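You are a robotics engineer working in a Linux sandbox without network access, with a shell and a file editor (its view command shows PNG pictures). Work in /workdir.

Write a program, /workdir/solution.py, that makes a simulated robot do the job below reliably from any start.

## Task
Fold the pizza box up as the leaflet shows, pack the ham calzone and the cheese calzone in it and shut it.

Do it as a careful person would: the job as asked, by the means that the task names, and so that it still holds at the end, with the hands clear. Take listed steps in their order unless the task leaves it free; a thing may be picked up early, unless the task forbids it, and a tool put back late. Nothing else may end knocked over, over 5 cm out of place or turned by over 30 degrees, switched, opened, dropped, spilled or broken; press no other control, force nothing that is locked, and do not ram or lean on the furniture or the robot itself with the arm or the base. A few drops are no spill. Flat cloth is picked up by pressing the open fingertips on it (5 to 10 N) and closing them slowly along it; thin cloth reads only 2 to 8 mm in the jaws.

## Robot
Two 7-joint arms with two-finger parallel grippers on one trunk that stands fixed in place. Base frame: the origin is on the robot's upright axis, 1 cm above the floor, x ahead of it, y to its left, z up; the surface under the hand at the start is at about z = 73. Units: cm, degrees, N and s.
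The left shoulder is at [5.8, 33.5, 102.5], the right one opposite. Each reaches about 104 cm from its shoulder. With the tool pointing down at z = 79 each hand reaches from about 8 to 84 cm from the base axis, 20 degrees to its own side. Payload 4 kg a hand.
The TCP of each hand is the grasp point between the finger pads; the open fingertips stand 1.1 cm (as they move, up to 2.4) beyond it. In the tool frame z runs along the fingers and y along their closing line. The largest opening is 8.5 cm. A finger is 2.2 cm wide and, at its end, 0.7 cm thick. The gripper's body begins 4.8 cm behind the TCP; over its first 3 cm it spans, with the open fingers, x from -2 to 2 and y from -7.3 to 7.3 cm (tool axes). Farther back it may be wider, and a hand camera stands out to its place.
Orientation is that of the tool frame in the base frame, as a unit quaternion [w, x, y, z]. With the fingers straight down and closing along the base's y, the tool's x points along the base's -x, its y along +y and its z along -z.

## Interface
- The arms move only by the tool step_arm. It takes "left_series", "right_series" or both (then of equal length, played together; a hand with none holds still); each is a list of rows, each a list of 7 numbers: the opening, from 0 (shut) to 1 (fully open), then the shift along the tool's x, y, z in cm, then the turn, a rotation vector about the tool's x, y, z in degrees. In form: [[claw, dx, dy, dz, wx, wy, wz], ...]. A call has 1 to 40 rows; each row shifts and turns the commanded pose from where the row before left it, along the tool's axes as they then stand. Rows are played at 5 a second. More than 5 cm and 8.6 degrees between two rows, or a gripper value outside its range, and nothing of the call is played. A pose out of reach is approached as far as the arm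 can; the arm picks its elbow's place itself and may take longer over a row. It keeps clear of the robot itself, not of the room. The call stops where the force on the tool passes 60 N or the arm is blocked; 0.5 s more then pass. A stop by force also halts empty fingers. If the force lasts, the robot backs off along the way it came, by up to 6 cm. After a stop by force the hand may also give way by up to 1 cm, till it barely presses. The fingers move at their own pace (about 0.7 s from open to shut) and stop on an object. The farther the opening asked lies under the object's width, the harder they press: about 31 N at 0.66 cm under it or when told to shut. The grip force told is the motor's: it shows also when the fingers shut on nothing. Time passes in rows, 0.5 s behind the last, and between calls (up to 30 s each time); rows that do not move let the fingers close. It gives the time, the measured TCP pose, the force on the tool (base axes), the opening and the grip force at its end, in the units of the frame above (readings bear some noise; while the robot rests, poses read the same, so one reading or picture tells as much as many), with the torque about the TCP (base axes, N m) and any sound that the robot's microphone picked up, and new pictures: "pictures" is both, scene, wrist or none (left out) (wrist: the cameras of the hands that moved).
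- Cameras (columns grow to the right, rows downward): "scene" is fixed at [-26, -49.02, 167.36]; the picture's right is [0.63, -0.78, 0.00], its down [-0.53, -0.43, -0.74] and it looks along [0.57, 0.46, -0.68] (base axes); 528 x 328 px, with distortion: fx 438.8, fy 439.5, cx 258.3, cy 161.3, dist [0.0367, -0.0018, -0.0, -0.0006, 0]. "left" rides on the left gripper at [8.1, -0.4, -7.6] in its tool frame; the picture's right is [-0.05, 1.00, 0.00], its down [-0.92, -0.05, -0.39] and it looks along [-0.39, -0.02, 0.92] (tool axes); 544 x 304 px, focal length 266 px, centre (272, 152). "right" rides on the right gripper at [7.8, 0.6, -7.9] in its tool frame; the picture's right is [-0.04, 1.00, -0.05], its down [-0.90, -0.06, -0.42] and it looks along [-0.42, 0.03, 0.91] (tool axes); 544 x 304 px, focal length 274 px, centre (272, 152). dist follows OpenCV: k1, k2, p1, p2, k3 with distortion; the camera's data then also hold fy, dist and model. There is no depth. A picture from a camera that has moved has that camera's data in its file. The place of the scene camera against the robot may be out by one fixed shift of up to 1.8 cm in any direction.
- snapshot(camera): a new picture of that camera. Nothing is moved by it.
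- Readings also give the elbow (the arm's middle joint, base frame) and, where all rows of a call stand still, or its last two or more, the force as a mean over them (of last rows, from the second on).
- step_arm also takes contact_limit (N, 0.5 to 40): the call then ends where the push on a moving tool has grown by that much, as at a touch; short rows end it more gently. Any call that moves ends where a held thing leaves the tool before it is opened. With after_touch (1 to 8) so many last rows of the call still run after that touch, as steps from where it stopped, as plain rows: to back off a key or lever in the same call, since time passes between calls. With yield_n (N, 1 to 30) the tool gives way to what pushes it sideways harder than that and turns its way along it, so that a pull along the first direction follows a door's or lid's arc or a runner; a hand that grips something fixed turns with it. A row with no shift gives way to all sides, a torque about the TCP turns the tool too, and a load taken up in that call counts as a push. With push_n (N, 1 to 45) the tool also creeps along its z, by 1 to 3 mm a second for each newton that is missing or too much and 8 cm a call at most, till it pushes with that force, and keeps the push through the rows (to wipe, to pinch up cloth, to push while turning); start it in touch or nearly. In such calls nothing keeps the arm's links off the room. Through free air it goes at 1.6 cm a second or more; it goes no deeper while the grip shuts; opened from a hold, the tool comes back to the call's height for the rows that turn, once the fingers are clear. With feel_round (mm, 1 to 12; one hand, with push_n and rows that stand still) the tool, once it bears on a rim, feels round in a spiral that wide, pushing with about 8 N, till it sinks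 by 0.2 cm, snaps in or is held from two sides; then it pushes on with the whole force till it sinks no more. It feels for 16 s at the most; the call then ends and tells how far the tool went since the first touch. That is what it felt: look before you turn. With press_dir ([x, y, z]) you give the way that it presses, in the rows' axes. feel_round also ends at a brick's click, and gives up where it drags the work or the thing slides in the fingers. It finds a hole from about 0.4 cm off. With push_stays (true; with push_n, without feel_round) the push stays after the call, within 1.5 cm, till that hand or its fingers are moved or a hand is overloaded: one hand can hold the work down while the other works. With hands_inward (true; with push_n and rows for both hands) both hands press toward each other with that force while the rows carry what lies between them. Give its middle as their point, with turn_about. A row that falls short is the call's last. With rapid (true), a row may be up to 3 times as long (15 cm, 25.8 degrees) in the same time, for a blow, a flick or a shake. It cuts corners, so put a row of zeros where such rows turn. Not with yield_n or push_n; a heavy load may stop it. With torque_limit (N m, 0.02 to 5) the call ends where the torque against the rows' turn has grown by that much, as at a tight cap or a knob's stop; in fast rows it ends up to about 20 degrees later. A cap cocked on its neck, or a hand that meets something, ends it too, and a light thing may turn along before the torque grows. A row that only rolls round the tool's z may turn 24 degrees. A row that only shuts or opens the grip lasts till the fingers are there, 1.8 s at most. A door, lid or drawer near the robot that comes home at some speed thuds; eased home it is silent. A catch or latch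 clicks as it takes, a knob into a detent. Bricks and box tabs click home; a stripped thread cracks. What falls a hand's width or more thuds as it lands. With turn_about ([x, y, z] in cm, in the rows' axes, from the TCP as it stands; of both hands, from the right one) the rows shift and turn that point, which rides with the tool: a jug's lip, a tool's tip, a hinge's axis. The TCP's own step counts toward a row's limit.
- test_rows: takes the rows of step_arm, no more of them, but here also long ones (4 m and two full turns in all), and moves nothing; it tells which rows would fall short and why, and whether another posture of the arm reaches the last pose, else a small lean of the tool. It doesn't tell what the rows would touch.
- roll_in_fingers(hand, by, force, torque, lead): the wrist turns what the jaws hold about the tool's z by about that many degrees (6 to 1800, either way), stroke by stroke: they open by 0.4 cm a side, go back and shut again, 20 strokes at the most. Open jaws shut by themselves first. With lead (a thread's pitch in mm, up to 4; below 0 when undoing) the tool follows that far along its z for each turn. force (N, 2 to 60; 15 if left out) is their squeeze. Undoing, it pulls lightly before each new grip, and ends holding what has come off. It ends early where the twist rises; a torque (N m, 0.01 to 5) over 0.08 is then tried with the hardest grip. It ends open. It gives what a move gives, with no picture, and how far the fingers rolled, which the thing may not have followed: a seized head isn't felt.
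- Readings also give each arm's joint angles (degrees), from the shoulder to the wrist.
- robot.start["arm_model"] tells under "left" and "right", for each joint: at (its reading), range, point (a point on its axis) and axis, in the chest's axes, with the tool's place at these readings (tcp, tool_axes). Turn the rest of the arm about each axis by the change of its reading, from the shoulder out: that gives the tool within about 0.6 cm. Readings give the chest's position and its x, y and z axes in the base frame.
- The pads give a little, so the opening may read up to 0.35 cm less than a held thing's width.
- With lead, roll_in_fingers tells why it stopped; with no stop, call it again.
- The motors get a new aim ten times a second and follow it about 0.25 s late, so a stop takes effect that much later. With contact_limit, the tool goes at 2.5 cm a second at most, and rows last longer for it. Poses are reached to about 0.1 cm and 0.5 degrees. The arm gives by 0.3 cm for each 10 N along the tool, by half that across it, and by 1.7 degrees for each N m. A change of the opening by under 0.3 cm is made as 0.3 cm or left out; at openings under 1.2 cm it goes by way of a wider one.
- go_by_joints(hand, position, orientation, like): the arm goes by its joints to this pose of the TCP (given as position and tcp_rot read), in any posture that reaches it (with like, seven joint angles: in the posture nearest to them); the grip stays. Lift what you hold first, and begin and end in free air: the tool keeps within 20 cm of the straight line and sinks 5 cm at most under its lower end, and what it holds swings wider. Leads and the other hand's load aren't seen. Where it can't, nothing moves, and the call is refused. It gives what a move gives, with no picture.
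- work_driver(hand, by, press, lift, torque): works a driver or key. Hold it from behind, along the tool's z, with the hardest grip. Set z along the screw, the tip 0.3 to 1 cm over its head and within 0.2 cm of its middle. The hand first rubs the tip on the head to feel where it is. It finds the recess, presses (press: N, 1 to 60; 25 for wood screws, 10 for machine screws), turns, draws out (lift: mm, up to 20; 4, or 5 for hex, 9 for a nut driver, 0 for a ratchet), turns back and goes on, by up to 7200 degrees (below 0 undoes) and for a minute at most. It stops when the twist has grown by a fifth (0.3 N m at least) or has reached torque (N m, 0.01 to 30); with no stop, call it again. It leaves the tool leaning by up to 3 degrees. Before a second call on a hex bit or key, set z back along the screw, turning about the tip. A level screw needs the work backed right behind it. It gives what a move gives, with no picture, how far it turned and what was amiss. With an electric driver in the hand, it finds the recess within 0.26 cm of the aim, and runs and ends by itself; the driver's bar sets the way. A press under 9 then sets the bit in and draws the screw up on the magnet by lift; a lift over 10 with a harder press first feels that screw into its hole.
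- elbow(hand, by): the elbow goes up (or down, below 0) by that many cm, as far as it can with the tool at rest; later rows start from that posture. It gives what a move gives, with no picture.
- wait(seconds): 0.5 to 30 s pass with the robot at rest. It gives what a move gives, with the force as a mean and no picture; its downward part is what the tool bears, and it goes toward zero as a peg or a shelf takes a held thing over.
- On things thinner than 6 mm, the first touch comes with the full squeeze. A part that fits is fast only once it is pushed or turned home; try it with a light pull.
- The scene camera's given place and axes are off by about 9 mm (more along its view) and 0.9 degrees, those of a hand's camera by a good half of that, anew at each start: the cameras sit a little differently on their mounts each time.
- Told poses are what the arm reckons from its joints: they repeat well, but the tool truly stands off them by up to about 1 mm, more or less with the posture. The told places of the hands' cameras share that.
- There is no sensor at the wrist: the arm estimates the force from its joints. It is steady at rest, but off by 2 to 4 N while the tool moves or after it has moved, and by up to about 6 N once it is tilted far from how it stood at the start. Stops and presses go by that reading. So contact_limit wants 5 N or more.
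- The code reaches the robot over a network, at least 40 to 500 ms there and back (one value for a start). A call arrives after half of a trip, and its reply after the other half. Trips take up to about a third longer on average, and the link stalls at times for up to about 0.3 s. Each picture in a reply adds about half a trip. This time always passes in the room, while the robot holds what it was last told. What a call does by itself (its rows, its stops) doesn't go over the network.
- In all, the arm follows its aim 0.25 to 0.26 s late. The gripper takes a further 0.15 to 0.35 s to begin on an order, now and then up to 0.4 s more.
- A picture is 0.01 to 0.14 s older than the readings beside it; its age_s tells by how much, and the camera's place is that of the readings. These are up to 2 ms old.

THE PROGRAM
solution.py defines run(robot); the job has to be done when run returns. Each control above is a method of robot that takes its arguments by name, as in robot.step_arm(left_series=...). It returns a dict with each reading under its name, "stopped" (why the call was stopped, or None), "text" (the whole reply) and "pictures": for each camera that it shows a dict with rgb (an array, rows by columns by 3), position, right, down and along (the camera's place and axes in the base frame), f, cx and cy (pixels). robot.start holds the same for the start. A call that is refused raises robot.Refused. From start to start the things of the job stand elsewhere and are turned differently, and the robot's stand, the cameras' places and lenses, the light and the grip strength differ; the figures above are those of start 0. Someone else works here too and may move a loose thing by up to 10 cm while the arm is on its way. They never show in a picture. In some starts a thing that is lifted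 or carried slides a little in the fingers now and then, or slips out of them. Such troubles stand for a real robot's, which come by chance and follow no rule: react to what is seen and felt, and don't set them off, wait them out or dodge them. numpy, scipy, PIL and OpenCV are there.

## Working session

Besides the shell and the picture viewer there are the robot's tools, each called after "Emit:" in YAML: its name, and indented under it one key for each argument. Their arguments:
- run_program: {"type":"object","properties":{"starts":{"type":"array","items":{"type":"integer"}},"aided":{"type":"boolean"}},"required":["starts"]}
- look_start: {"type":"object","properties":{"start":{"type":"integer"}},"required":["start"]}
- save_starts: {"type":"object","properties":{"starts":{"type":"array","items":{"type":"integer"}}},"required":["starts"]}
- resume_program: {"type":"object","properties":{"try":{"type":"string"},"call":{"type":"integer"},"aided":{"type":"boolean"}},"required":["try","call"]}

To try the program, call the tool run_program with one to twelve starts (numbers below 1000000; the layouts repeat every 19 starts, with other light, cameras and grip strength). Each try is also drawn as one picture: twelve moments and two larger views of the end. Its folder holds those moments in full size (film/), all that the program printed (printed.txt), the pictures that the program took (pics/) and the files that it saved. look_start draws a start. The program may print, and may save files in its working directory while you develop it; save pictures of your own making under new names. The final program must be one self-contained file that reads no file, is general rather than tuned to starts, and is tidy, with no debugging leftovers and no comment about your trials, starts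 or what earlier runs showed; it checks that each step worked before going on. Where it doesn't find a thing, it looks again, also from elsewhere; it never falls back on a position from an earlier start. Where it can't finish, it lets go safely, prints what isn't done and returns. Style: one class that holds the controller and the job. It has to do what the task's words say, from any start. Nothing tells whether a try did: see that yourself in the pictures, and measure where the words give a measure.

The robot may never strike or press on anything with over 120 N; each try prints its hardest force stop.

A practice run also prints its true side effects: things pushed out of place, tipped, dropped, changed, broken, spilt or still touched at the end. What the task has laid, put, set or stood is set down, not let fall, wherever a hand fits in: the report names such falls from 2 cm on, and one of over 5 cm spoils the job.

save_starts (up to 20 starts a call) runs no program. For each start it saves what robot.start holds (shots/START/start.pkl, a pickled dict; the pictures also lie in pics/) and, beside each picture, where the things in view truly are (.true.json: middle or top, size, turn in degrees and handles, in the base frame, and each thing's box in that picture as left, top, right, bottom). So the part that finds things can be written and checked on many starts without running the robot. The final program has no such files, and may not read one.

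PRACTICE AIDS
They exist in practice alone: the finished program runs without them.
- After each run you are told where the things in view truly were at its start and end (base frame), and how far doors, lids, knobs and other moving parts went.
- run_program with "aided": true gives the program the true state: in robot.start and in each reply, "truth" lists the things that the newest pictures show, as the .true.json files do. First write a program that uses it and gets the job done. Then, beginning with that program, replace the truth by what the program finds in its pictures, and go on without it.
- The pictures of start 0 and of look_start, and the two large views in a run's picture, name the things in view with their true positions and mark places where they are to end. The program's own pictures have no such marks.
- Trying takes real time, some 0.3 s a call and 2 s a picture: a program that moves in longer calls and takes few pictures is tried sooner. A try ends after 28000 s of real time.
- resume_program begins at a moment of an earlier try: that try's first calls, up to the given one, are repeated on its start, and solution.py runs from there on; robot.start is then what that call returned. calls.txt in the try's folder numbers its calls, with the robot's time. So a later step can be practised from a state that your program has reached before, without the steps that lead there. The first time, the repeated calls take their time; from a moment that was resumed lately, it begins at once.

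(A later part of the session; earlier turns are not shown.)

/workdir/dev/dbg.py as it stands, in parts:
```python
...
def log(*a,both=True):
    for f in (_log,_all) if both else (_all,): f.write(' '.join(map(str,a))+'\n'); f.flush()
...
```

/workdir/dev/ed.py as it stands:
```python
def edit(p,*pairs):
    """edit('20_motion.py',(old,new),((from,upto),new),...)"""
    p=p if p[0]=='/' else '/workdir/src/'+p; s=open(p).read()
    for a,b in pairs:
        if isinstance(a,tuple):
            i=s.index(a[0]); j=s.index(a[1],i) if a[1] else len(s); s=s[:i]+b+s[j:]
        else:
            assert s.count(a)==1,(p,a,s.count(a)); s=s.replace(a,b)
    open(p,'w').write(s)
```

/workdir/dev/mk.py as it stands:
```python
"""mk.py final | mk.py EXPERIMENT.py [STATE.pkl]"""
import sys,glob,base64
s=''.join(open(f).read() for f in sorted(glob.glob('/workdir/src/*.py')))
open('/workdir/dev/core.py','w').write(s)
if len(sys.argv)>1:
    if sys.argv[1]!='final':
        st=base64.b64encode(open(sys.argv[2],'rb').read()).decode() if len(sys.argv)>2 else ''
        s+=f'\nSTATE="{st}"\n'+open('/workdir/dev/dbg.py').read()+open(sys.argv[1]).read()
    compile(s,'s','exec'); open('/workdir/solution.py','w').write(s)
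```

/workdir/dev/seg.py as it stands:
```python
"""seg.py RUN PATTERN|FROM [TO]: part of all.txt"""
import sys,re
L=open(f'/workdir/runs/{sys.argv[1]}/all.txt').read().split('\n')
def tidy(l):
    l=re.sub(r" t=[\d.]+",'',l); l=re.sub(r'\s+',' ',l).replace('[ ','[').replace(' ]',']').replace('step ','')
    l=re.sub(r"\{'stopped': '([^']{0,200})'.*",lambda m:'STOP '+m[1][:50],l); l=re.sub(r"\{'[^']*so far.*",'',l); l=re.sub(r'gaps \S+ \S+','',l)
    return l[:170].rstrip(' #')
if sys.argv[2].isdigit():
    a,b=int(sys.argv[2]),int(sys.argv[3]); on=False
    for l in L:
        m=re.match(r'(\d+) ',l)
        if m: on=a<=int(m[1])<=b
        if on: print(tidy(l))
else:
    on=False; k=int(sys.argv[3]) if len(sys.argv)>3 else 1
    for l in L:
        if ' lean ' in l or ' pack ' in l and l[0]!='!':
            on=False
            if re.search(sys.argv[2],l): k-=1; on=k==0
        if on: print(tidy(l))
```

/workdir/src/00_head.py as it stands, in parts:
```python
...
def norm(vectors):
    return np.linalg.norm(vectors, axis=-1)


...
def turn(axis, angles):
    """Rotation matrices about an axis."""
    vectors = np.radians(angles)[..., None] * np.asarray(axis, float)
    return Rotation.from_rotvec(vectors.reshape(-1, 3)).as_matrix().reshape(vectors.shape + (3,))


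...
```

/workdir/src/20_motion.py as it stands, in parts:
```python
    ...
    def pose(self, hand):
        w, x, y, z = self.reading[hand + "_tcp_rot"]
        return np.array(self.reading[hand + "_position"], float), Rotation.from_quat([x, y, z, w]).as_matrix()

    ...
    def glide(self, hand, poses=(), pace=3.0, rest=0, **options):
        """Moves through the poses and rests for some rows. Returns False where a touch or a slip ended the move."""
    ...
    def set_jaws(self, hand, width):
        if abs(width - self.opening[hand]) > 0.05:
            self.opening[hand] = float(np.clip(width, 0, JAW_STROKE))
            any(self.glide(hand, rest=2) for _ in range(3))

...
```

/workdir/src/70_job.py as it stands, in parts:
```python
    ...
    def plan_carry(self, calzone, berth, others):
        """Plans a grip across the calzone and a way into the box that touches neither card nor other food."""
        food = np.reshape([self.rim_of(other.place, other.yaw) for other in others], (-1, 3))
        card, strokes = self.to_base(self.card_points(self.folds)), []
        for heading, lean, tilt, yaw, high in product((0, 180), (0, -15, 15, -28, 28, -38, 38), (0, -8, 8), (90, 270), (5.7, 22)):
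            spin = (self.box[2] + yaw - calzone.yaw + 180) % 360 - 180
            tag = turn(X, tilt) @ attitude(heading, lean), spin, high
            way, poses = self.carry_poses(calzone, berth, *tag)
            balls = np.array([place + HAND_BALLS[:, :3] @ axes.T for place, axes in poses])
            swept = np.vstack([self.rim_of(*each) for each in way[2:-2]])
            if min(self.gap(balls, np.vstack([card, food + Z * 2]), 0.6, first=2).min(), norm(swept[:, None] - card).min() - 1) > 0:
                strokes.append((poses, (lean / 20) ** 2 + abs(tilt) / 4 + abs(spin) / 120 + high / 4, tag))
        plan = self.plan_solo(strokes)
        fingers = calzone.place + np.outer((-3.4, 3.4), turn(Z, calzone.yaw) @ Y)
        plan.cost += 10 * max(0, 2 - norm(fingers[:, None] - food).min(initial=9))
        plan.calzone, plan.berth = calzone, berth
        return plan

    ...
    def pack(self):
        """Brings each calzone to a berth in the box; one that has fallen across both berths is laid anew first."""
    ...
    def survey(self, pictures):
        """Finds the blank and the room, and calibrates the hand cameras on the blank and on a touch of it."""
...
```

Emit:
run_program:
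  starts: [27,52,44]
  aided: true

```text
start 27: the program ran to its end; ended at 1199 s after 413 calls; force stops 0; side effects: none; picture: runs/072_start27/film.png
truly, at the start (base frame, cm): pizza box middle [40.5, 12.3, 74.8], turned -89.0 degrees; ham calzone middle [53.9, -9.2, 77.0], turned 110.0 degrees; pizza box inside top [40.7, 12.3, 75.0], turned -89.0 degrees; cheese calzone middle [43.9, -10.2, 77.0], turned -165.0 degrees; pizza box left back ear middle [50.2, 22.2, 74.8], turned to 0.0 degrees (shut 90.0, open 0.0); pizza box back wall middle [50.4, 12.4, 74.8], turned to -0.0 degrees (shut 90.0, open 0.0); pizza box left lid wing middle [59.8, 21.4, 74.8], turned to 0.0 degrees (shut 90.0, open 0.0); pizza box lid middle [59.7, 12.6, 74.8], turned to -0.0 degrees (shut 90.0, open 0.0); pizza box left side middle [40.4, 22.1, 74.8], turned to 0.0 degrees (shut 90.0, open 0.0); pizza box right back ear middle [50.4, 2.7, 74.8], turned to 0.0 degrees (shut 90.0, open 0.0); baking board middle [49.1, -10.7, 75.2], turned -89.0 degrees; pizza box right lid wing middle [60.1, 3.7, 74.8], turned to 0.0 degrees (shut 90.0, open 0.0); pizza box lid flap middle [68.5, 12.7, 74.8], turned to 0.0 degrees (shut 90.0, open 0.0); pizza box right side middle [40.7, 2.5, 74.8], turned to 0.0 degrees (shut 90.0, open 0.0); pizza box left front ear middle [30.4, 22.0, 74.8], turned to -0.0 degrees (shut 90.0, open 0.0); pizza box front wall middle [30.7, 12.2, 74.8], turned to -0.0 degrees (shut 90.0, open 0.0)
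truly, at the end (base frame, cm): pizza box inside top [49.9, 11.7, 75.0], turned 28.0 degrees; pizza box wall top middle [53.4, 5.1, 79.1], turned to 94.1 degrees (shut 90.0, open 0.0); pizza box right lid wing middle [56.1, 15.4, 77.5], turned to 89.8 degrees (shut 90.0, open 0.0); pizza box lid middle [49.6, 12.2, 79.1], turned to 92.8 degrees (shut 90.0, open 0.0); pizza box right side middle [56.7, 15.2, 77.0], turned to 89.7 degrees (shut 90.0, open 0.0); pizza box lid flap middle [53.1, 5.8, 77.5], turned to 86.6 degrees (shut 90.0, open 0.0); pizza box inner wall middle [53.3, 5.4, 77.0], turned to 84.9 degrees (shut 90.0, open 0.0); pizza box front wall middle [53.6, 4.8, 77.0], turned to 89.3 degrees (shut 90.0, open 0.0); pizza box left lid wing middle [43.4, 8.5, 77.5], turned to 89.0 degrees (shut 90.0, open 0.0); pizza box left side middle [43.2, 7.9, 77.0], turned to 90.3 degrees (shut 90.0, open 0.0); pizza box back wall middle [46.3, 18.4, 77.0], turned to 87.0 degrees (shut 90.0, open 0.0); baking board middle [49.1, -10.7, 75.2], turned -89.0 degrees; box leaflet middle [92.9, 12.4, 87.9], turned -93.0 degrees
truly, parts that move: pizza box left back ear turns from 90 (shut) to 0 (open) degrees: 0 at the start, -78.9 to 160.4 on the way, 89.4 at the end; pizza box back wall turns from 90 (shut) to 0 (open) degrees: -0 at the start, -0.1 to 90.6 on the way, 87 at the end; pizza box left lid wing turns from 90 (shut) to 0 (open) degrees: 0 at the start, 0 to 160.2 on the way, 89 at the end; pizza box lid turns from 90 (shut) to 0 (open) degrees: -0 at the start, -28.8 to 92.8 on the way, 92.8 at the end; pizza box left side turns from 90 (shut) to 0 (open) degrees: 0 at the start, 0 to 161.7 on the way, 90.3 at the end; pizza box right back ear turns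 from 90 (shut) to 0 (open) degrees: 0 at the start, -78.4 to 153.3 on the way, 89.3 at the end; pizza box right lid wing turns from 90 (shut) to 0 (open) degrees: 0 at the start, 0 to 165.3 on the way, 89.8 at the end; pizza box lid flap turns from 90 (shut) to 0 (open) degrees: 0 at the start, 0 to 100 on the way, 86.6 at the end

start 52: the program ran to its end; ended at 719 s after 267 calls; force stops 0; side effects: none; picture: runs/072_start52/film.png
truly, at the start (base frame, cm): pizza box middle [52.1, 37.0, 74.9], turned -87.0 degrees; ham calzone middle [56.0, 7.6, 77.0], turned 169.0 degrees; pizza box inside top [52.3, 37.0, 75.0], turned -87.0 degrees; cheese calzone middle [59.8, 17.0, 77.0], turned 32.0 degrees; pizza box left side middle [51.7, 46.8, 74.9], turned to 0.0 degrees (shut 90.0, open 0.0); pizza box left back ear middle [61.4, 47.2, 74.9], turned to 0.0 degrees (shut 90.0, open 0.0); pizza box left front ear middle [41.7, 46.4, 74.9], turned to -0.0 degrees (shut 90.0, open 0.0); pizza box back wall middle [61.9, 37.4, 74.9], turned to -0.0 degrees (shut 90.0, open 0.0); pizza box front wall middle [42.3, 36.6, 74.9], turned to -0.0 degrees (shut 90.0, open 0.0); pizza box wall top middle [39.8, 36.5, 74.9], turned to -0.0 degrees (shut 90.0, open 0.0); pizza box left lid wing middle [71.1, 46.7, 74.9], turned to 0.0 degrees (shut 90.0, open 0.0); pizza box inner wall middle [37.4, 36.4, 74.9], turned to -0.0 degrees (shut 90.0, open 0.0); pizza box lid middle [71.2, 37.8, 74.9], turned to -0.0 degrees (shut 90.0, open 0.0); pizza box right side middle [52.6, 27.2, 74.9], turned to 0.0 degrees (shut 90.0, open 0.0); pizza box right back ear middle [62.3, 27.6, 74.9], turned to 0.0 degrees (shut 90.0, open 0.0); pizza box right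 front ear middle [42.5, 26.8, 74.9], turned to -0.0 degrees (shut 90.0, open 0.0)
truly, at the end (base frame, cm): pizza box middle [48.4, 39.2, 74.9], turned -86.0 degrees; ham calzone middle [56.0, 7.6, 77.0], turned 169.0 degrees; pizza box inside top [48.6, 39.2, 75.0], turned -86.0 degrees; cheese calzone middle [59.8, 17.0, 77.0], turned 32.0 degrees; pizza box right front ear middle [41.2, 33.3, 77.5], turned to 83.2 degrees (shut 90.0, open 0.0); pizza box left front ear middle [40.4, 43.7, 77.0], turned to 81.2 degrees (shut 90.0, open 0.0); pizza box left side middle [47.9, 46.8, 77.0], turned to 89.7 degrees (shut 90.0, open 0.0); pizza box right side middle [49.0, 31.2, 77.0], turned to 79.6 degrees (shut 90.0, open 0.0); pizza box front wall middle [38.6, 38.6, 74.9], turned to -0.0 degrees (shut 90.0, open 0.0); pizza box wall top middle [36.1, 38.4, 74.9], turned to -1.6 degrees (shut 90.0, open 0.0); pizza box inner wall middle [33.7, 38.2, 74.7], turned to -1.6 degrees (shut 90.0, open 0.0); pizza box right back ear middle [56.2, 34.0, 77.4], turned to 87.2 degrees (shut 90.0, open 0.0); pizza box left back ear middle [55.6, 44.9, 77.0], turned to 84.6 degrees (shut 90.0, open 0.0); pizza box back wall middle [58.2, 39.8, 74.9], turned to 0.0 degrees (shut 90.0, open 0.0); baking board middle [56.7, 12.9, 75.3], turned 156.0 degrees; pizza box lid middle [67.5, 40.4, 74.9], turned to -0.0 degrees (shut 90.0, open 0.0)
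truly, parts that move: pizza box left side turns from 90 (shut) to 0 (open) degrees: 0 at the start, 0 to 160.8 on the way, 89.7 at the end; pizza box left back ear turns from 90 (shut) to 0 (open) degrees: 0 at the start, -78.5 to 156 on the way, 84.6 at the end; pizza box left front ear turns from 90 (shut) to 0 (open) degrees: -0 at the start, -78.5 to 149.6 on the way, 81.2 at the end; pizza box back wall turns from 90 (shut) to 0 (open) degrees: -0 at the start, -0.4 to -0 on the way, 0 at the end; pizza box front wall turns from 90 (shut) to 0 (open) degrees: -0 at the start, -0 to 0.2 on the way, -0 at the end; pizza box wall top turns from 90 (shut) to 0 (open) degrees: -0 at the start, -1.8 to -0 on the way, -1.6 at the end; pizza box left lid wing turns from 90 (shut) to 0 (open) degrees: 0 at the start, 0 to 0 on the way, 0 at the end; pizza box inner wall turns from 90 (shut) to 0 (open) degrees: -0 at the start, -1.6 to -0 on the way, -1.6 at the end

start 44: the program ran to its end; ended at 1294 s after 429 calls; force stops 0; side effects: calzone broken; cheese calzone was let fall 4 cm into its place; picture: runs/072_start44/film.png
truly, at the start (base frame, cm): pizza box middle [43.0, 18.3, 75.0], turned -45.0 degrees; ham calzone middle [51.7, -8.1, 77.2], turned 126.0 degrees; pizza box inside top [43.1, 18.5, 75.2], turned -45.0 degrees; cheese calzone middle [41.5, -10.2, 77.2], turned 56.0 degrees; pizza box back wall middle [49.9, 25.3, 75.0], turned to -0.0 degrees (shut 90.0, open 0.0); baking board middle [46.7, -8.9, 75.4], turned -88.0 degrees; pizza box left back ear middle [43.0, 32.2, 75.0], turned to 0.0 degrees (shut 90.0, open 0.0); pizza box lid middle [56.5, 31.8, 75.0], turned to 0.0 degrees (shut 90.0, open 0.0);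 pizza box left side middle [36.0, 25.3, 75.0], turned to 0.0 degrees (shut 90.0, open 0.0); pizza box left lid wing middle [50.5, 38.3, 75.0], turned to 0.0 degrees (shut 90.0, open 0.0); pizza box right back ear middle [56.8, 18.3, 75.0], turned to 0.0 degrees (shut 90.0, open 0.0); pizza box right side middle [49.9, 11.4, 75.0], turned to 0.0 degrees (shut 90.0, open 0.0); pizza box right lid wing middle [62.9, 25.8, 75.0], turned to 0.0 degrees (shut 90.0, open 0.0); pizza box front wall middle [36.0, 11.4, 75.0], turned to -0.0 degrees (shut 90.0, open 0.0); pizza box lid flap middle [62.8, 38.1, 75.0], turned to 0.0 degrees (shut 90.0, open 0.0); pizza box right front ear middle [42.8, 4.3, 75.0], turned to -0.0 degrees (shut 90.0, open 0.0)
truly, at the end (base frame, cm): pizza box middle [51.7, 13.9, 75.0], turned 45.0 degrees; ham calzone middle [53.4, 16.2, 76.5], turned 133.0 degrees; pizza box inside top [51.6, 14.0, 75.2], turned 45.0 degrees; cheese calzone middle [50.4, 11.9, 76.4], turned -37.0 degrees; pizza box back wall middle [46.2, 19.4, 77.2], turned to 87.0 degrees (shut 90.0, open 0.0); pizza box lid middle [51.2, 14.4, 79.4], turned to 92.3 degrees (shut 90.0, open 0.0); pizza box left lid wing middle [46.3, 9.1, 77.8], turned to 89.1 degrees (shut 90.0, open 0.0); pizza box wall top middle [56.9, 8.7, 79.3], turned to 94.1 degrees (shut 90.0, open 0.0); pizza box left side middle [46.3, 8.5, 77.2], turned to 90.3 degrees (shut 90.0, open 0.0); pizza box lid flap middle [56.3, 9.3, 77.8], turned to 87.0 degrees (shut 90.0, open 0.0); pizza box inner wall middle [56.6, 9.0, 77.2], turned to 85.0 degrees (shut 90.0, open 0.0); pizza box front wall middle [57.1, 8.5, 77.2], turned to 89.3 degrees (shut 90.0, open 0.0); pizza box right lid wing middle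 [56.5, 19.3, 77.8], turned to 89.6 degrees (shut 90.0, open 0.0); pizza box right side middle [57.1, 19.3, 77.2], turned to 90.4 degrees (shut 90.0, open 0.0); baking board middle [46.7, -8.9, 75.4], turned -88.0 degrees; box leaflet middle [84.5, 17.6, 88.2], turned -85.0 degrees
truly, parts that move: pizza box back wall turns from 90 (shut) to 0 (open) degrees: -0 at the start, -0.1 to 90.6 on the way, 87 at the end; pizza box left back ear turns from 90 (shut) to 0 (open) degrees: 0 at the start, -76.5 to 157.4 on the way, 89.3 at the end; pizza box lid turns from 90 (shut) to 0 (open) degrees: 0 at the start, -13.9 to 92.3 on the way, 92.3 at the end; pizza box left side turns from 90 (shut) to 0 (open) degrees: 0 at the start, 0 to 161.3 on the way, 90.3 at the end; pizza box left lid wing turns from 90 (shut) to 0 (open) degrees: 0 at the start, 0 to 159.7 on the way, 89.1 at the end; pizza box right back ear turns from 90 (shut) to 0 (open) degrees: 0 at the start, -77.4 to 161.5 on the way, 89.4 at the end; pizza box right side turns from 90 (shut) to 0 (open) degrees: 0 at the start, 0 to 160.4 on the way, 90.4 at the end; pizza box right lid wing turns from 90 (shut) to 0 (open) degrees: 0 at the start, 0 to 160.9 on the way, 89.6 at the end
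```

```bash
cd /workdir; python3 dev/brief.py 072 | cut -c1-420; python3 dev/seg.py 072_start44 ' pack ' 1 | cut -c1-150; python3 dev/seg.py 072_start44 ' pack ' 2 | cut -c1-150
```

```text
--- 072 27 L8:
   30 step t=93.6 l[-5.9 0.1 2.3] F[-3 -2 3] # LS=148 LFE=-38 LBE=-38 {'stopped': 'stopped in row 26 (left hand): the force on the tool changed by as much as was asked; the 
   !! 30 something is in the left hand's way < raise_panel stroke
   <ins36 0.88 [0.1, 0.1, 0.6] LS=0/78 LFE=0/-24 LBE=0/-24>
   !! 49 the work is out of reach < take_places
   54MOVE[45,17,-40] <ins163 0.74 [0.0, 0.1, 0.0] WT=0/10> click <ins209 0.79 [0.0, 0.2, 0.5] WT=90/77 IW=90/102> 213MOVE[57,12,60] <tra215 0.75 [0.0, 0.8, 0.1] > <ins224 0.69 [0.2, 0.0, 0.1] WT=90/77 IW=90/102>
   REFUSED go_by_joints gaps 6.7/5.6/8.3 13.8/8.7/8.7
   <ins278 0.91 [0.3, 0.1, 0.3] WT=90/77 IW=90/102> <ins299 0.73 [0.2, 0.1, 0.6] WT=90/77 IW=90/101 LID=0/-10> 299raise_back:c5 <tra308 0.86 [0.7, 2.2, 9.4] >
   !! 308 the box is not where it was < track_box track_box
   <ins316 0.76 [0.2, 0.0, 0.5] BW=13/24 LID=0/-12> 318MOVE[50,12,28] <ins330 0.67 [0.1, 0.2, 0.4] BW=13/24 LID=0/-12> 354pack
   360 step t=1047.9 l[ -6.2 -20.6 1.1] F[0 1 0] w6.17 g0 # {'stopped': 'stopped in row 15 (left hand): the force on the tool changed by as much as was asked; the '}
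   <ins372 0.65 [0.1, 0.2, 0.1] > 375pack
   381 step t=1098.5 r[-15.8 -17.1 1. ] F[ 1 -4 2] w6.12 g0 # {'stopped': 'stopped in row 15 (right hand): the force on the tool changed by as much as was asked; the'}
   <ins412 0.88 [0.1, 1.2, 0.5] LID=79/93> DONE 412 1197.8 LID=79/93 FL=90/87
--- 072 44 L6: <ins109 0.87 [0.2, 0.0, 0.2] RFE=-45/86> <ins124 0.91 [0.1, 0.3, 0.3] RFE=-45/90> <ins168 0.87 [0.1, 0.0, 0.0] WT=0/8> click <ins213 0.83 [0.1, 0.0, 0.4] WT=90/79 IW=90/100> 215MOVE[58,21,105] <ins228 0.81 [0.2, 0.0, 0.3] WT=90/79 IW=90/100> <ins282 0.92 [0.3, 0.2, 0.6] WT=90/79> <ins302 0.88 [0.2, 0.1, 0.4] WT=90/79 IW=90/100> 304MOVE[52,14,44] <ins316 0.88 [0.1, 0.1, 0.4] WT=90/79 IW=90/100> 342pack
   350 step t=1079.3 r[-15.5 -16.1 1. ] F[-1 1 2] w6.12 g0 # {'stopped': 'stopped in row 14 (right hand): the force on the tool changed by as much as was asked; the'}
   366pack
   373 step t=1130.5 r[-24.4 -10.4 1.3] F[-1 0 2] w6.16 g0 # {'stopped': 'stopped in row 14 (right hand): the force on the tool changed by as much as was asked; the'}
   387pack
   393 step t=1185.2 r[-24.5 -10.5 1.3] F[-2 0 1] w6.12 g0 # {'stopped': 'stopped in row 13 (right hand): the force on the tool changed by as much as was asked; the'}
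   !! 408 a calzone slipped from the fingers < pack_one pack_one
   DONE 429 1293.5 BW=89/87 LID=93/92 FL=90/87
--- 072 52 L14:
   !! 40 the work is out of reach < take_places
   46MOVE[47,37,-68] 109turn_ear:c6 122turn_ear:c6 141MOVE[48,39,-87]
   Traceback (most recent call last):
    File "solution.py", line 1588, in run
    try: main(robot)
    File "solution.py", line 1594, in main
    s.do_job(); log('DONE',s.robot.n,s.reading['t'],s.ferr(['back','lid','flap']))
    File "solution.py", line 1464, in do_job
    self.fold(stage)
    File "solution.py", line 1426, in fold
    raise RuntimeError(f"the box is not folded ({', '.join(todo)}): {trouble}")
   RuntimeError: the box is not folded (front): it springs back too far
  
342 pack [51.3 -8. 75.8] 123 2.9 r c3.5 l0 spin12 h5.7
343 go_b l[-7.5 22.8 31.6] F[0 0 1]
344 go_b r[-30.9 -11.4 30.] F[0 0 0]
345 go_b r[-15.5 -15.8 10.] F[0 0 0]
346 r[-15.5 -15.7 10.5] F[-1 0 0] w6.12 g0
347 snap t=None
348 r[-15.5 -16.1 4.5] F[-2 1 0] w6.12 g0
349 r[-15.5 -16.1 1.8] F[-1 -1 0] w6.12 g0
350 r[-15.5 -16.1 1.] F[-1 1 2] w6.12 g0 # STOP stopped in row 14 (right hand): the force on the t
351 r[-15.5 -16.1 1.5] F[-1 0 0] w6.12 g0
352 r[-15.4 -16.1 1.2] F[-1 0 0] w5.11 g0
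353 r[-15.4 -16.1 1.2] F[-1 0 1] w4.55 g1
354 r[-15.5 -16.1 1.3] F[-1 0 0] w5.14 g0
355 r[-15.5 -16.1 1.2] F[-1 0 2] w4.44 g2
356 r[2.8 0.5 1.5] F[-2 0 0] w4.44 g2 # ham[53. 16.5 77.4 132. 1.]
357 r[2.8 0.4 0.5] F[-2 0 0] w4.44 g2 # ham[53. 16.5 76.5 132. 0.]
358 r[2.8 0.5 0.7] F[-2 0 1] w5.32 g0
359 r[2.8 0.5 4.7] F[-1 1 -2] w5.32 g0
360 r[2.7 0.5 8.3] F[-2 2 0] w5.32 g0
361 r[2.7 0.5 8.] F[-1 1 0]
362 go_b l[-13.3 28.4 31.6] F[0 0 1]
363 go_b r[-3.9 4.1 29.] F[0 0 0]
364 snap t=None
 inspect 364 0.81 err[-0.1 -0.1 -0.4]
365 go_b r[-24.1 -12.9 23.7] F[-1 1 0]
366 snap t=None
366 pack [41.3 -10.5 75.8] 57 -2.9 r c4.3 l15 spin-103 h5.7
367 go_b r[-24.5 -10.5 15.3] F[-2 0 1]
368 go_b r[-24.5 -10.5 10.3] F[-1 0 1]
369 r[-24.4 -10.5 10.8] F[-1 0 1] w6.16 g0
370 snap t=None
371 r[-24.5 -10.4 4.8] F[-1 0 2] w6.16 g0
372 r[-24.5 -10.4 2.1] F[-1 1 1] w6.16 g0
373 r[-24.4 -10.4 1.3] F[-1 0 2] w6.16 g0 # STOP stopped in row 14 (right hand): the force on the t
374 r[-24.4 -10.4 1.7] F[-2 0 0] w6.16 g0
375 r[-24.5 -10.4 1.5] F[-2 0 0] w5.14 g0
376 r[-24.5 -10.4 1.5] F[-2 -1 0] w4.93 g2 # STOP stopped in row 2 (right hand): the held thing left
377 r[-24.5 -10.4 1.5] F[-1 0 2] w4.55 g2
378 r[-3. 0.7 0.9] F[-2 0 1] w4.48 g0 # che[41.3 -10.4 77.2 56. 0.]
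379 r[-2.9 0.6 1.] F[-2 0 -2] w5.39 g0
380 r[-3. 0.6 5.] F[-2 0 0] w5.39 g0
381 r[-3. 0.6 8.3] F[-1 0 0] w5.39 g0
382 r[-3. 0.7 7.9] F[-1 0 0]
383 go_b l[-2.1 39.8 21.6] F[0 0 2]
384 go_b r[-3.6 11.7 29.] F[0 2 0]
385 snap t=None
 inspect 385 0.85 err[-0.3 -0. -0.5]
386 go_b r[-18.5 -8.1 23.7] F[0 1 0]
387 snap t=None
```

View /workdir/runs/072_start27/film.png

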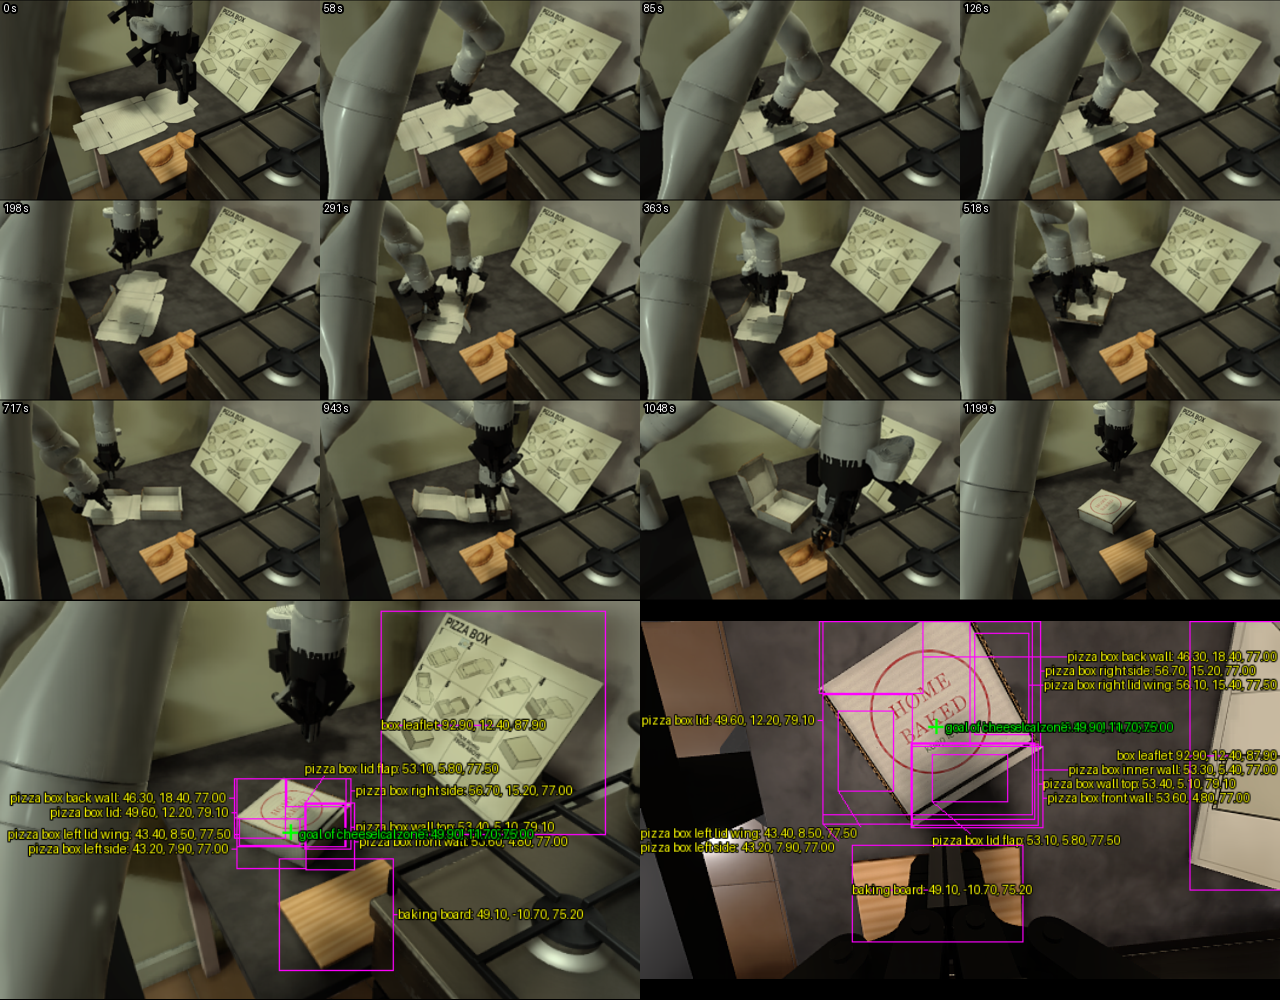

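```bash
cd /workdir && python3 dev/seg.py 072_start44 387 412 | cut -c1-150; python3 dev/seg.py 072_start27 358 392 | grep -v "go_b\|snap"| cut -c1-130; python3 dev/seg.py 072_start52 'raise_panel front' 1 | cut -c1-130
```

```text
387 snap t=None
387 pack [41. -10.5 75.8] 57 -2.9 r c4.7 l15 spin-103 h5.7
388 go_b r[-24.7 -10.6 10.3] F[-1 1 1]
389 r[-24.5 -10.5 10.8] F[-1 1 1] w6.12 g0
390 snap t=None
391 r[-24.6 -10.5 4.7] F[-1 0 1] w6.12 g0
392 r[-24.5 -10.5 2.1] F[-1 1 1] w6.12 g0
393 r[-24.5 -10.5 1.3] F[-2 0 1] w6.12 g0 # STOP stopped in row 13 (right hand): the force on the t
394 r[-24.5 -10.5 1.8] F[-2 0 0] w6.12 g0
395 r[-24.6 -10.5 1.5] F[-2 0 0] w5.11 g0
396 r[-24.6 -10.5 1.5] F[-1 0 1] w4.51 g0
397 r[-24.6 -10.5 1.5] F[-1 1 1] w5.11 g0
398 r[-24.6 -10.5 1.4] F[-2 1 1] w4.41 g0 # STOP stopped in row 2 (right hand): the held thing left
399 r[-24.6 -10.5 1.4] F[-2 1 1] w4.44 g1
400 r[-24.6 -10.5 1.5] F[-2 1 1] w5.11 g0
401 r[-24.6 -10.5 1.4] F[-2 0 2] w4.3 g0 # che[41.3 -10.2 77.2 56. 2.] STOP stopped in row 2 (right hand): the held thing left
402 r[-24.6 -10.5 1.4] F[-2 0 1] w4.3 g1
403 r[-24.6 -10.5 1.5] F[-2 0 1] w5.11 g0
404 r[-24.6 -10.5 1.4] F[-2 1 2] w4.17 g1
405 r[-24.6 -10.5 1.5] F[-2 0 1] w5.14 g0
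406 r[-24.6 -10.5 1.4] F[-2 0 2] w4.13 g2
407 r[-4.5 -0.1 6.2] F[-2 -1 0] w4.3 g2 # che[50.1 12.2 76.3 -38. 160.] STOP stopped in row 28 (right hand): the held thing lef
408 r[-4.5 -0.1 6.1] F[-2 0 0] w4.03 g0
!! 408 a calzone slipped from the fingers < pack_one pack_one
409 r[-4.5 -0.1 6.3] F[-2 -1 0] w4.97 g0
410 r[-4.5 -0.1 8.3] F[0 1 0] w4.97 g0
411 r[-4.5 -0. 8.] F[0 1 0]
412 go_b r[-3.5 11.7 29.] F[-1 0 -1]
358 l[-6.3 -20.5 4.5] F[-2 1 0] w6.17 g0
359 l[-6.3 -20.6 1.8] F[-1 1 -1] w6.17 g0
360 l[-6.2 -20.6 1.1] F[0 1 0] w6.17 g0 # STOP stopped in row 15 (left hand): the force on the to
361 l[-6.2 -20.5 1.5] F[0 1 -3] w6.17 g0
362 l[-6.2 -20.6 1.3] F[0 1 -3] w5.16 g0
363 l[-6.3 -20.6 1.2] F[-1 1 0] w4.51 g2
364 l[3. 0.4 0.6] F[0 2 -1] w4.51 g2 # ham[52.3 13.6 76.4 119. 0.]
365 l[3. 0.4 0.8] F[0 2 -1] w5.4 g0 # ham[52.3 13.6 76.2 119. 0.]
366 l[3. 0.4 4.8] F[0 0 -2] w5.4 g0
367 l[3.1 0.4 8.4] F[0 1 -2] w5.4 g0
368 l[3.1 0.4 8.1] F[0 1 -2]
 inspect 372 0.65 err[0.1 -0.2 -0.1]
375 pack [44. -10.4 75.6] 195 -2.9 r c3.5 l0 spin-77 h5.7
377 r[-15.6 -17.1 10.5] F[-1 -1 4] w6.12 g0
379 r[-15.8 -17.1 4.5] F[0 -2 1] w6.12 g0
380 r[-15.7 -17.1 1.8] F[-1 -2 2] w6.12 g0
381 r[-15.8 -17.1 1.] F[1 -4 2] w6.12 g0 # STOP stopped in row 15 (right hand): the force on the t
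382 r[-15.7 -17.1 1.4] F[0 -1 2] w6.12 g0
383 r[-15.7 -17.1 1.2] F[0 -1 2] w5.11 g0
384 r[-15.7 -17.1 1.1] F[0 -1 3] w4.56 g1 # che[43.9 -10.4 77. -165. 0.]
385 r[-15.7 -17.1 1.2] F[0 -1 2] w5.16 g0
386 r[-15.7 -17.1 1.2] F[0 -2 3] w4.44 g3
387 r[-2.9 0.4 0.6] F[0 -2 1] w4.44 g2 # che[47. 11.1 76.4 119. 0.]
388 r[-2.9 0.4 0.8] F[0 -2 2] w5.33 g0 # che[47. 11.1 76.2 119. 0.]
389 r[-2.9 0.4 4.8] F[-1 -2 2] w5.33 g0
390 r[-3. 0.5 8.4] F[1 -2 3] w5.33 g0
391 r[-3. 0.5 8.] F[1 -2 3]
152 raise_panel front r c3.3 lean 28 14
153 go_b l[-2.1 3.1 8.4] F[-2 0 0]
154 snap t=None
 track 154 1.01 moved[0.1 -0.1 0.2] err[0.3 0.1 0.4]
155 l[-2.2 3.2 1.2] F[-1 0 1]
156 l[-2.2 3.1 0.3] F[0 -2 37]
157 go_b r[-0.7 -18.8 8.3] F[0 0 -2]
158 snap t=None
159 snap t=None
 track 159 0.81 moved[-0.2 -0.1 0.] err[0.3 -0.1 0.4]
160 r[-0.7 -18.6 2.] F[0 -1 0]
161 r[-0.6 -17.7 0.1] F[1 -13 -1]
162 r[-0.4 -12.6 7.8] F[0 -1 0]
163 r[-0.7 -18.5 5.3] F[1 -1 0]
164 r[-0.4 -16.1 0.4] F[0 0 0] # WT=-2 IW=-2
165 r[-0.7 -8.8 8.7] F[1 0 0]
166 r[-0.6 -13.2 10.9] F[1 0 -1]
167 l[-2.2 3.1 1.1] F[0 1 0]
168 l[-2.3 3.1 8.1] F[-1 0 0]
169 go_b r[38.6 -20.8 11.6] F[0 1 0]
170 go_b l[-0.9 -5. 20.5] F[-2 1 -1]
171 snap t=None
 inspect 171 0.87 err[0.1 0.1 0.2] FW=0/0
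```

```bash
cd /workdir && cat dev/feas3.py; cat dev/off.py | head -40; sed -n '/def find_calzones/,$p' src/60_room.py; ls runs | grep -E "^06[789]"; tail -25 runs/069_*/solution.py | tail -22
```

```text
"""dry run from the survey states of runs: feas3.py RUN..."""
from off import *
from feas2 import Dry
for r in sys.argv[1:]:
    f=min(glob.glob(f'/workdir/runs/{r}/state*.pkl'),key=lambda f:int(f.split('state')[-1][:-4]))
    s=Dry.__new__(Dry); s.__dict__.update(pickle.load(open(f,'rb')))
    s.reading=pickle.load(open(min(glob.glob(f'/workdir/runs/{r}/view*.pkl'),key=lambda f:int(f.split('view')[-1][:-4])),'rb'))[0]
    i=int(r.split('start')[1]); s.o=f'{i} L{i%19} {s.box.round().astype(int)}'; t=time.time(); T=s.T
    try:
        for st in STAGES: s.fold(st); s.o+=' |'
        s.packed=[]; s.berths=list(BERTHS); s.loose=[SimpleNamespace(place=np.array([*T[k]['centre'][:2],s.table+1]),yaw=T[k]['yaw']) for k in ('ham calzone','cheese calzone')]
        s.o+=' PACK'
        for k in range(2):
            s.make_reachable(['pack'],['shut']); p=s.plan_packing(); s.perform((x for x in [p]),p)
            if k==0: s.loose=[c for c in s.loose if c is not p.calzone]; s.berths=[b for b in BERTHS if b[0]!=p.berth[0]]
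        s.o+=' |'; s.make_reachable(['shut'],[]); s.perform(s.step('shut'))
    except RuntimeError as e: s.o+=str(e)
    print(s.o,f'{time.time()-t:.0f}s',flush=True)
"""Offline access to the views saved by Shadow."""
import sys,glob,pickle,json,time
from core import *
from PIL import Image
np.set_printoptions(precision=1,suppress=True,linewidth=200)
def load(run,n):
    d=f'/workdir/runs/{run}'; reading,T,B,D=pickle.load(open(f'{d}/view{n}.pkl','rb'))
    s=PizzaBoxPacker.__new__(PizzaBoxPacker); s.__dict__.update(D); s.reading=reading; s.T=T; s.B=B
    eyes={h:s.pose(h)[0]+s.pose(h)[1]@s.cameras[h][0] for h in HANDS}
    F=[f for f in sorted(glob.glob(d+'/pics/*t.png'),key=lambda p:int(p.split('/')[-1].split('_')[0])) if norm(json.load(open(f[:-4]+'.json'))['position']-eyes[f.split('_')[-1][:-4]])<.15]
    ns=sorted(int(f.split('view')[-1][:-4]) for f in glob.glob(d+'/view*.pkl')); A=sorted(glob.glob(d+'/pics/*t.png'),key=lambda p:int(p.split('/')[-1].split('_')[0]))
    f=min(F,key=lambda f:abs(A.index(f)-len(A)-ns.index(n)+len(ns)))
    pic=json.load(open(f[:-4]+'.json')); pic['rgb']=np.array(Image.open(f).convert('RGB')); s.file=f
    s.v=s.view(f.split('_')[-1][:-4],pic); s.v.rgb=pic['rgb']
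    return s
def overlay(s,v=None,k=2):
    v=v or s.v; im=cv2.resize(v.rgb,None,fx=k,fy=k,interpolation=cv2.INTER_CUBIC)
    keep,lift,_=s.seen_rims(s.to_box(v.place),s.folds)
    for p in s.project(v,s.to_base(s.rims(s.folds)[0][keep]+lift)): cv2.circle(im,tuple(np.int32((p+.5)*k)),2,(255,0,0),-1)
    return im
def sheet(ims,cols=2,out='/workdir/v/a.png'):
    ims=list(ims); ims+= [ims[0]*0]*(-len(ims)%cols)
    Image.fromarray(np.vstack([np.hstack(ims[i:i+cols]) for i in range(0,len(ims),cols)])).save(out)
    def find_calzones(self, view, middle, reach, slope=np.eye(3)):
        """The calzones that a picture shows on a plane round a place, by their half-moon outline."""
        steps = np.arange(-reach - 6, reach + 6, 0.12)
        grid = middle + self.grid((0, 0), 0, steps, steps, 0.6 - self.table) @ slope.T
        ahead, aside = np.gradient(self.colours(view, grid) @ np.c_[BRIGHTER, 2 * WARMER], 0.12, axis=(0, 1))
        *edges, power = (gaussian_filter(part.sum(-1), 1) for part in
                         (ahead ** 2 - aside ** 2, 2 * ahead * aside, ahead ** 2 + aside ** 2))
        edges = turn(Z, np.arange(0, 360, 10))[:, :2, 0] @ np.stack(edges, 1) / (power[:, None] + 0.16)
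        edges = np.float32(np.nan_to_num(edges, nan=0.25))
        outline = along_line(CALZONE, 0.6)[:-1]
        tangents = np.roll(outline, -1, 0) - np.roll(outline, 1, 0)
        normals = np.degrees(np.arctan2(tangents[:, 1], tangents[:, 0])) + 90
        size, yaws, scores = len(steps) - 100, np.arange(0, 360, 3), []
        for yaw in yaws:
            cells = np.int32(outline @ turn(Z, -yaw) / 0.12 + 50.5)
            fits = [edges[i:i + size, round(normal / 5) % 36, j:j + size] for (i, j, _), normal in zip(cells, normals + yaw)]
            arcs = np.array([arc.mean(0) for arc in np.array_split(fits, 7)])
            scores.append((arcs.mean(0) + arcs.min(0)) / 2)
        grid, found = grid[50:-50, 50:-50], []
        scores = np.array(scores) * cv2.erode(np.uint8(~(self.warmth(view, grid)[0] < 0.3)), np.ones((19, 19)))
        while scores.max() > 0.5:
            k, i, j = np.unravel_index(scores.argmax(), scores.shape)
            found.append(SimpleNamespace(place=grid[i, j] - slope[:, 2] * 0.6, yaw=yaws[k], score=scores.max()))
            scores *= norm(grid - grid[i, j]) > 4
        return found

    def find_perched(self, view, spot):
        """The calzones near a spot that lie across the top of a wall rather than flat below it."""
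        x, y, _ = self.to_box(spot)
        out = np.sign(x) * X if abs(x) > -y else -Y
        found = self.find_calzones(view, self.to_base((x, y, BOARD / 2)), 10)
        for slope in turn(turn(Z, self.box[2] + 90) @ out, np.arange(-26, 27, 13)):
            found += self.find_calzones(view, self.to_base(np.where(out, out * HALF, (x, y, WALL + CARD))), 5, slope)
        return [each for each in found if each.place[2] > self.table + PERCHED
                and all(other.score <= each.score or norm((other.place - each.place)[:2]) > 4 for other in found)]
067_start29
068_start29
069_start29
    s=Shadow(robot); h='right'
    s.obstacles={k:v for k,v in s.obstacles.items() if 'food' not in k}
    def true(name):
        t=s.robot.T[name]; return SimpleNamespace(place=np.array([*t['centre'][:2],s.table+1]),yaw=t['yaw'])
    def st(): r=s.reading; return f" {r[h+'_width']:.2f}/{r[h+'_finger_force']:.1f}"+'!'*bool(r['stopped'])
    N=['ham calzone','cheese calzone']; rng=np.random.default_rng(1)
    for n,m in (N,N[::-1]):
      plan=s.plan_carry(true(n),BERTHS[0],[true(m)]); s.take_places(plan); h=plan.hand; hd=0 if plan.tag[0][0,0]>0 else 180
      sg=np.sign((s.shoulder[h]-true(n).place)@turn(Z,true(n).yaw)[:,0])
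      for lean in ((0,0,15,15,28,28,38,38) if n==N[0] else (0,0,0,0)):
        grip=attitude(hd,lean*sg) if n==N[0] else plan.tag[0]
        c=true(n); c.place[:2]+=rng.normal(0,.15,2)
        p,a=s.carry_poses(c,BERTHS[0],grip,*plan.tag[1:])[1][1]
        s.set_jaws(h,6.0); s.glide(h,[(p+Z*3,a),(p+Z*.6,a)],pace=1); s.glide(h,[(p-Z*1,a)],pace=.08,contact_limit=5); q=s.pose(h)[0]; o=f'{lean} touch {q[2]-p[2]:.2f}'
        p[2]=q[2]+.4; s.glide(h,[(p,a)],pace=.3)
        for w in (4.5,4.35,4.2,4.05):
            s.set_jaws(h,5.1); s.set_jaws(h,w); o+=st()
            if s.reading['stopped']: s.glide(h,rest=3); o+=st()
            if s.reading[h+'_finger_force']>1.6: break
        s.glide(h,[(p+Z*1.5,a)],pace=.5);  s.glide(h,[(p+Z*1.5+d,a) for d in (X,-X,Z*2,-Z*.5,Z*0)],pace=1.5); o+=' up'+st()+f" z{s.robot.T[n]['centre'][2]} tilt{s.robot.T[n]['tilt']}"
        s.glide(h,[(p+Z*.1,a)],pace=.3); log(o)
      s.set_jaws(h,6); s.rise(h)
```

```bash
cd /workdir/dev && cat > /tmp/e3.py <<'EOF'
from ed import edit
edit('70_job.py',('(lean / 20) ** 2 + abs(tilt) / 4','abs(lean) / 10 + abs(tilt) / 4'),('(0, -15, 15, -28, 28, -38, 38)','(0, -8, 8, -16, 16, -27, 27, -38, 38)'))
EOF
PYTHONPATH=. python3 /tmp/e3.py; cd ..; cat > dev/x2.py <<'EOF'
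class X2(Shadow):
    def st(s,h): r=s.reading; return f" {r[h+'_width']:.2f}/{r[h+'_finger_force']:.1f}"+'!'*bool(r['stopped'])
    def take_softly(s,h,place,axes):
        s.glide(h, [(place + Z * 3, axes)], pace=1.5); s.glide(h, [(place + Z * 0.3, axes)], pace=0.3, contact_limit=5)
        s.glide(h, [(place - Z * 1.8, axes)], pace=0.08, contact_limit=5); p=s.aim[h][0] + Z * (0.4 - abs(axes[2, 1]))
        s.glide(h, [(p, axes)], pace=0.3); s.gripping=h; o=f'G{s.G} touch {p[2]-place[2]:.2f}'
        n=min(('ham calzone','cheese calzone'),key=lambda n:norm(s.robot.T[n]['centre']-p)); T=lambda:s.robot.T[n]
        for w in np.arange(4.45, 3.6, -0.1):
            s.set_jaws(h, w+.6); s.set_jaws(h, w); o+=s.st(h)
            if s.reading[h + "_finger_force"] > s.G: break
        tip=s.pose(h)[0]+2.2*axes[:,2]; o+=f" off{(tip-T()['centre'])@turn(Z,T()['yaw'])}"
        s.glide(h,[(p+Z*1.5,axes)],pace=.5); s.glide(h,[(p+Z*1.5+d,axes) for d in (X,-X,Z*2,-Z*.5,Z*0)],pace=1.5,rest=20); o+=' up'+s.st(h)+f" z{T()['centre'][2]-s.table:.1f} tilt{T()['tilt']}"
        log(o)
def main(robot):
    s=X2(robot); s.patience=1; s.survey(robot.start['pictures'])
    s.G={43:3.5,56:4.5,57:5.5,61:6.5}[round(s.robot.T['pizza box']['centre'][0])]
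    s.pack()
EOF
python3 dev/mk.py dev/x2.py
```

```text
(no output)
```

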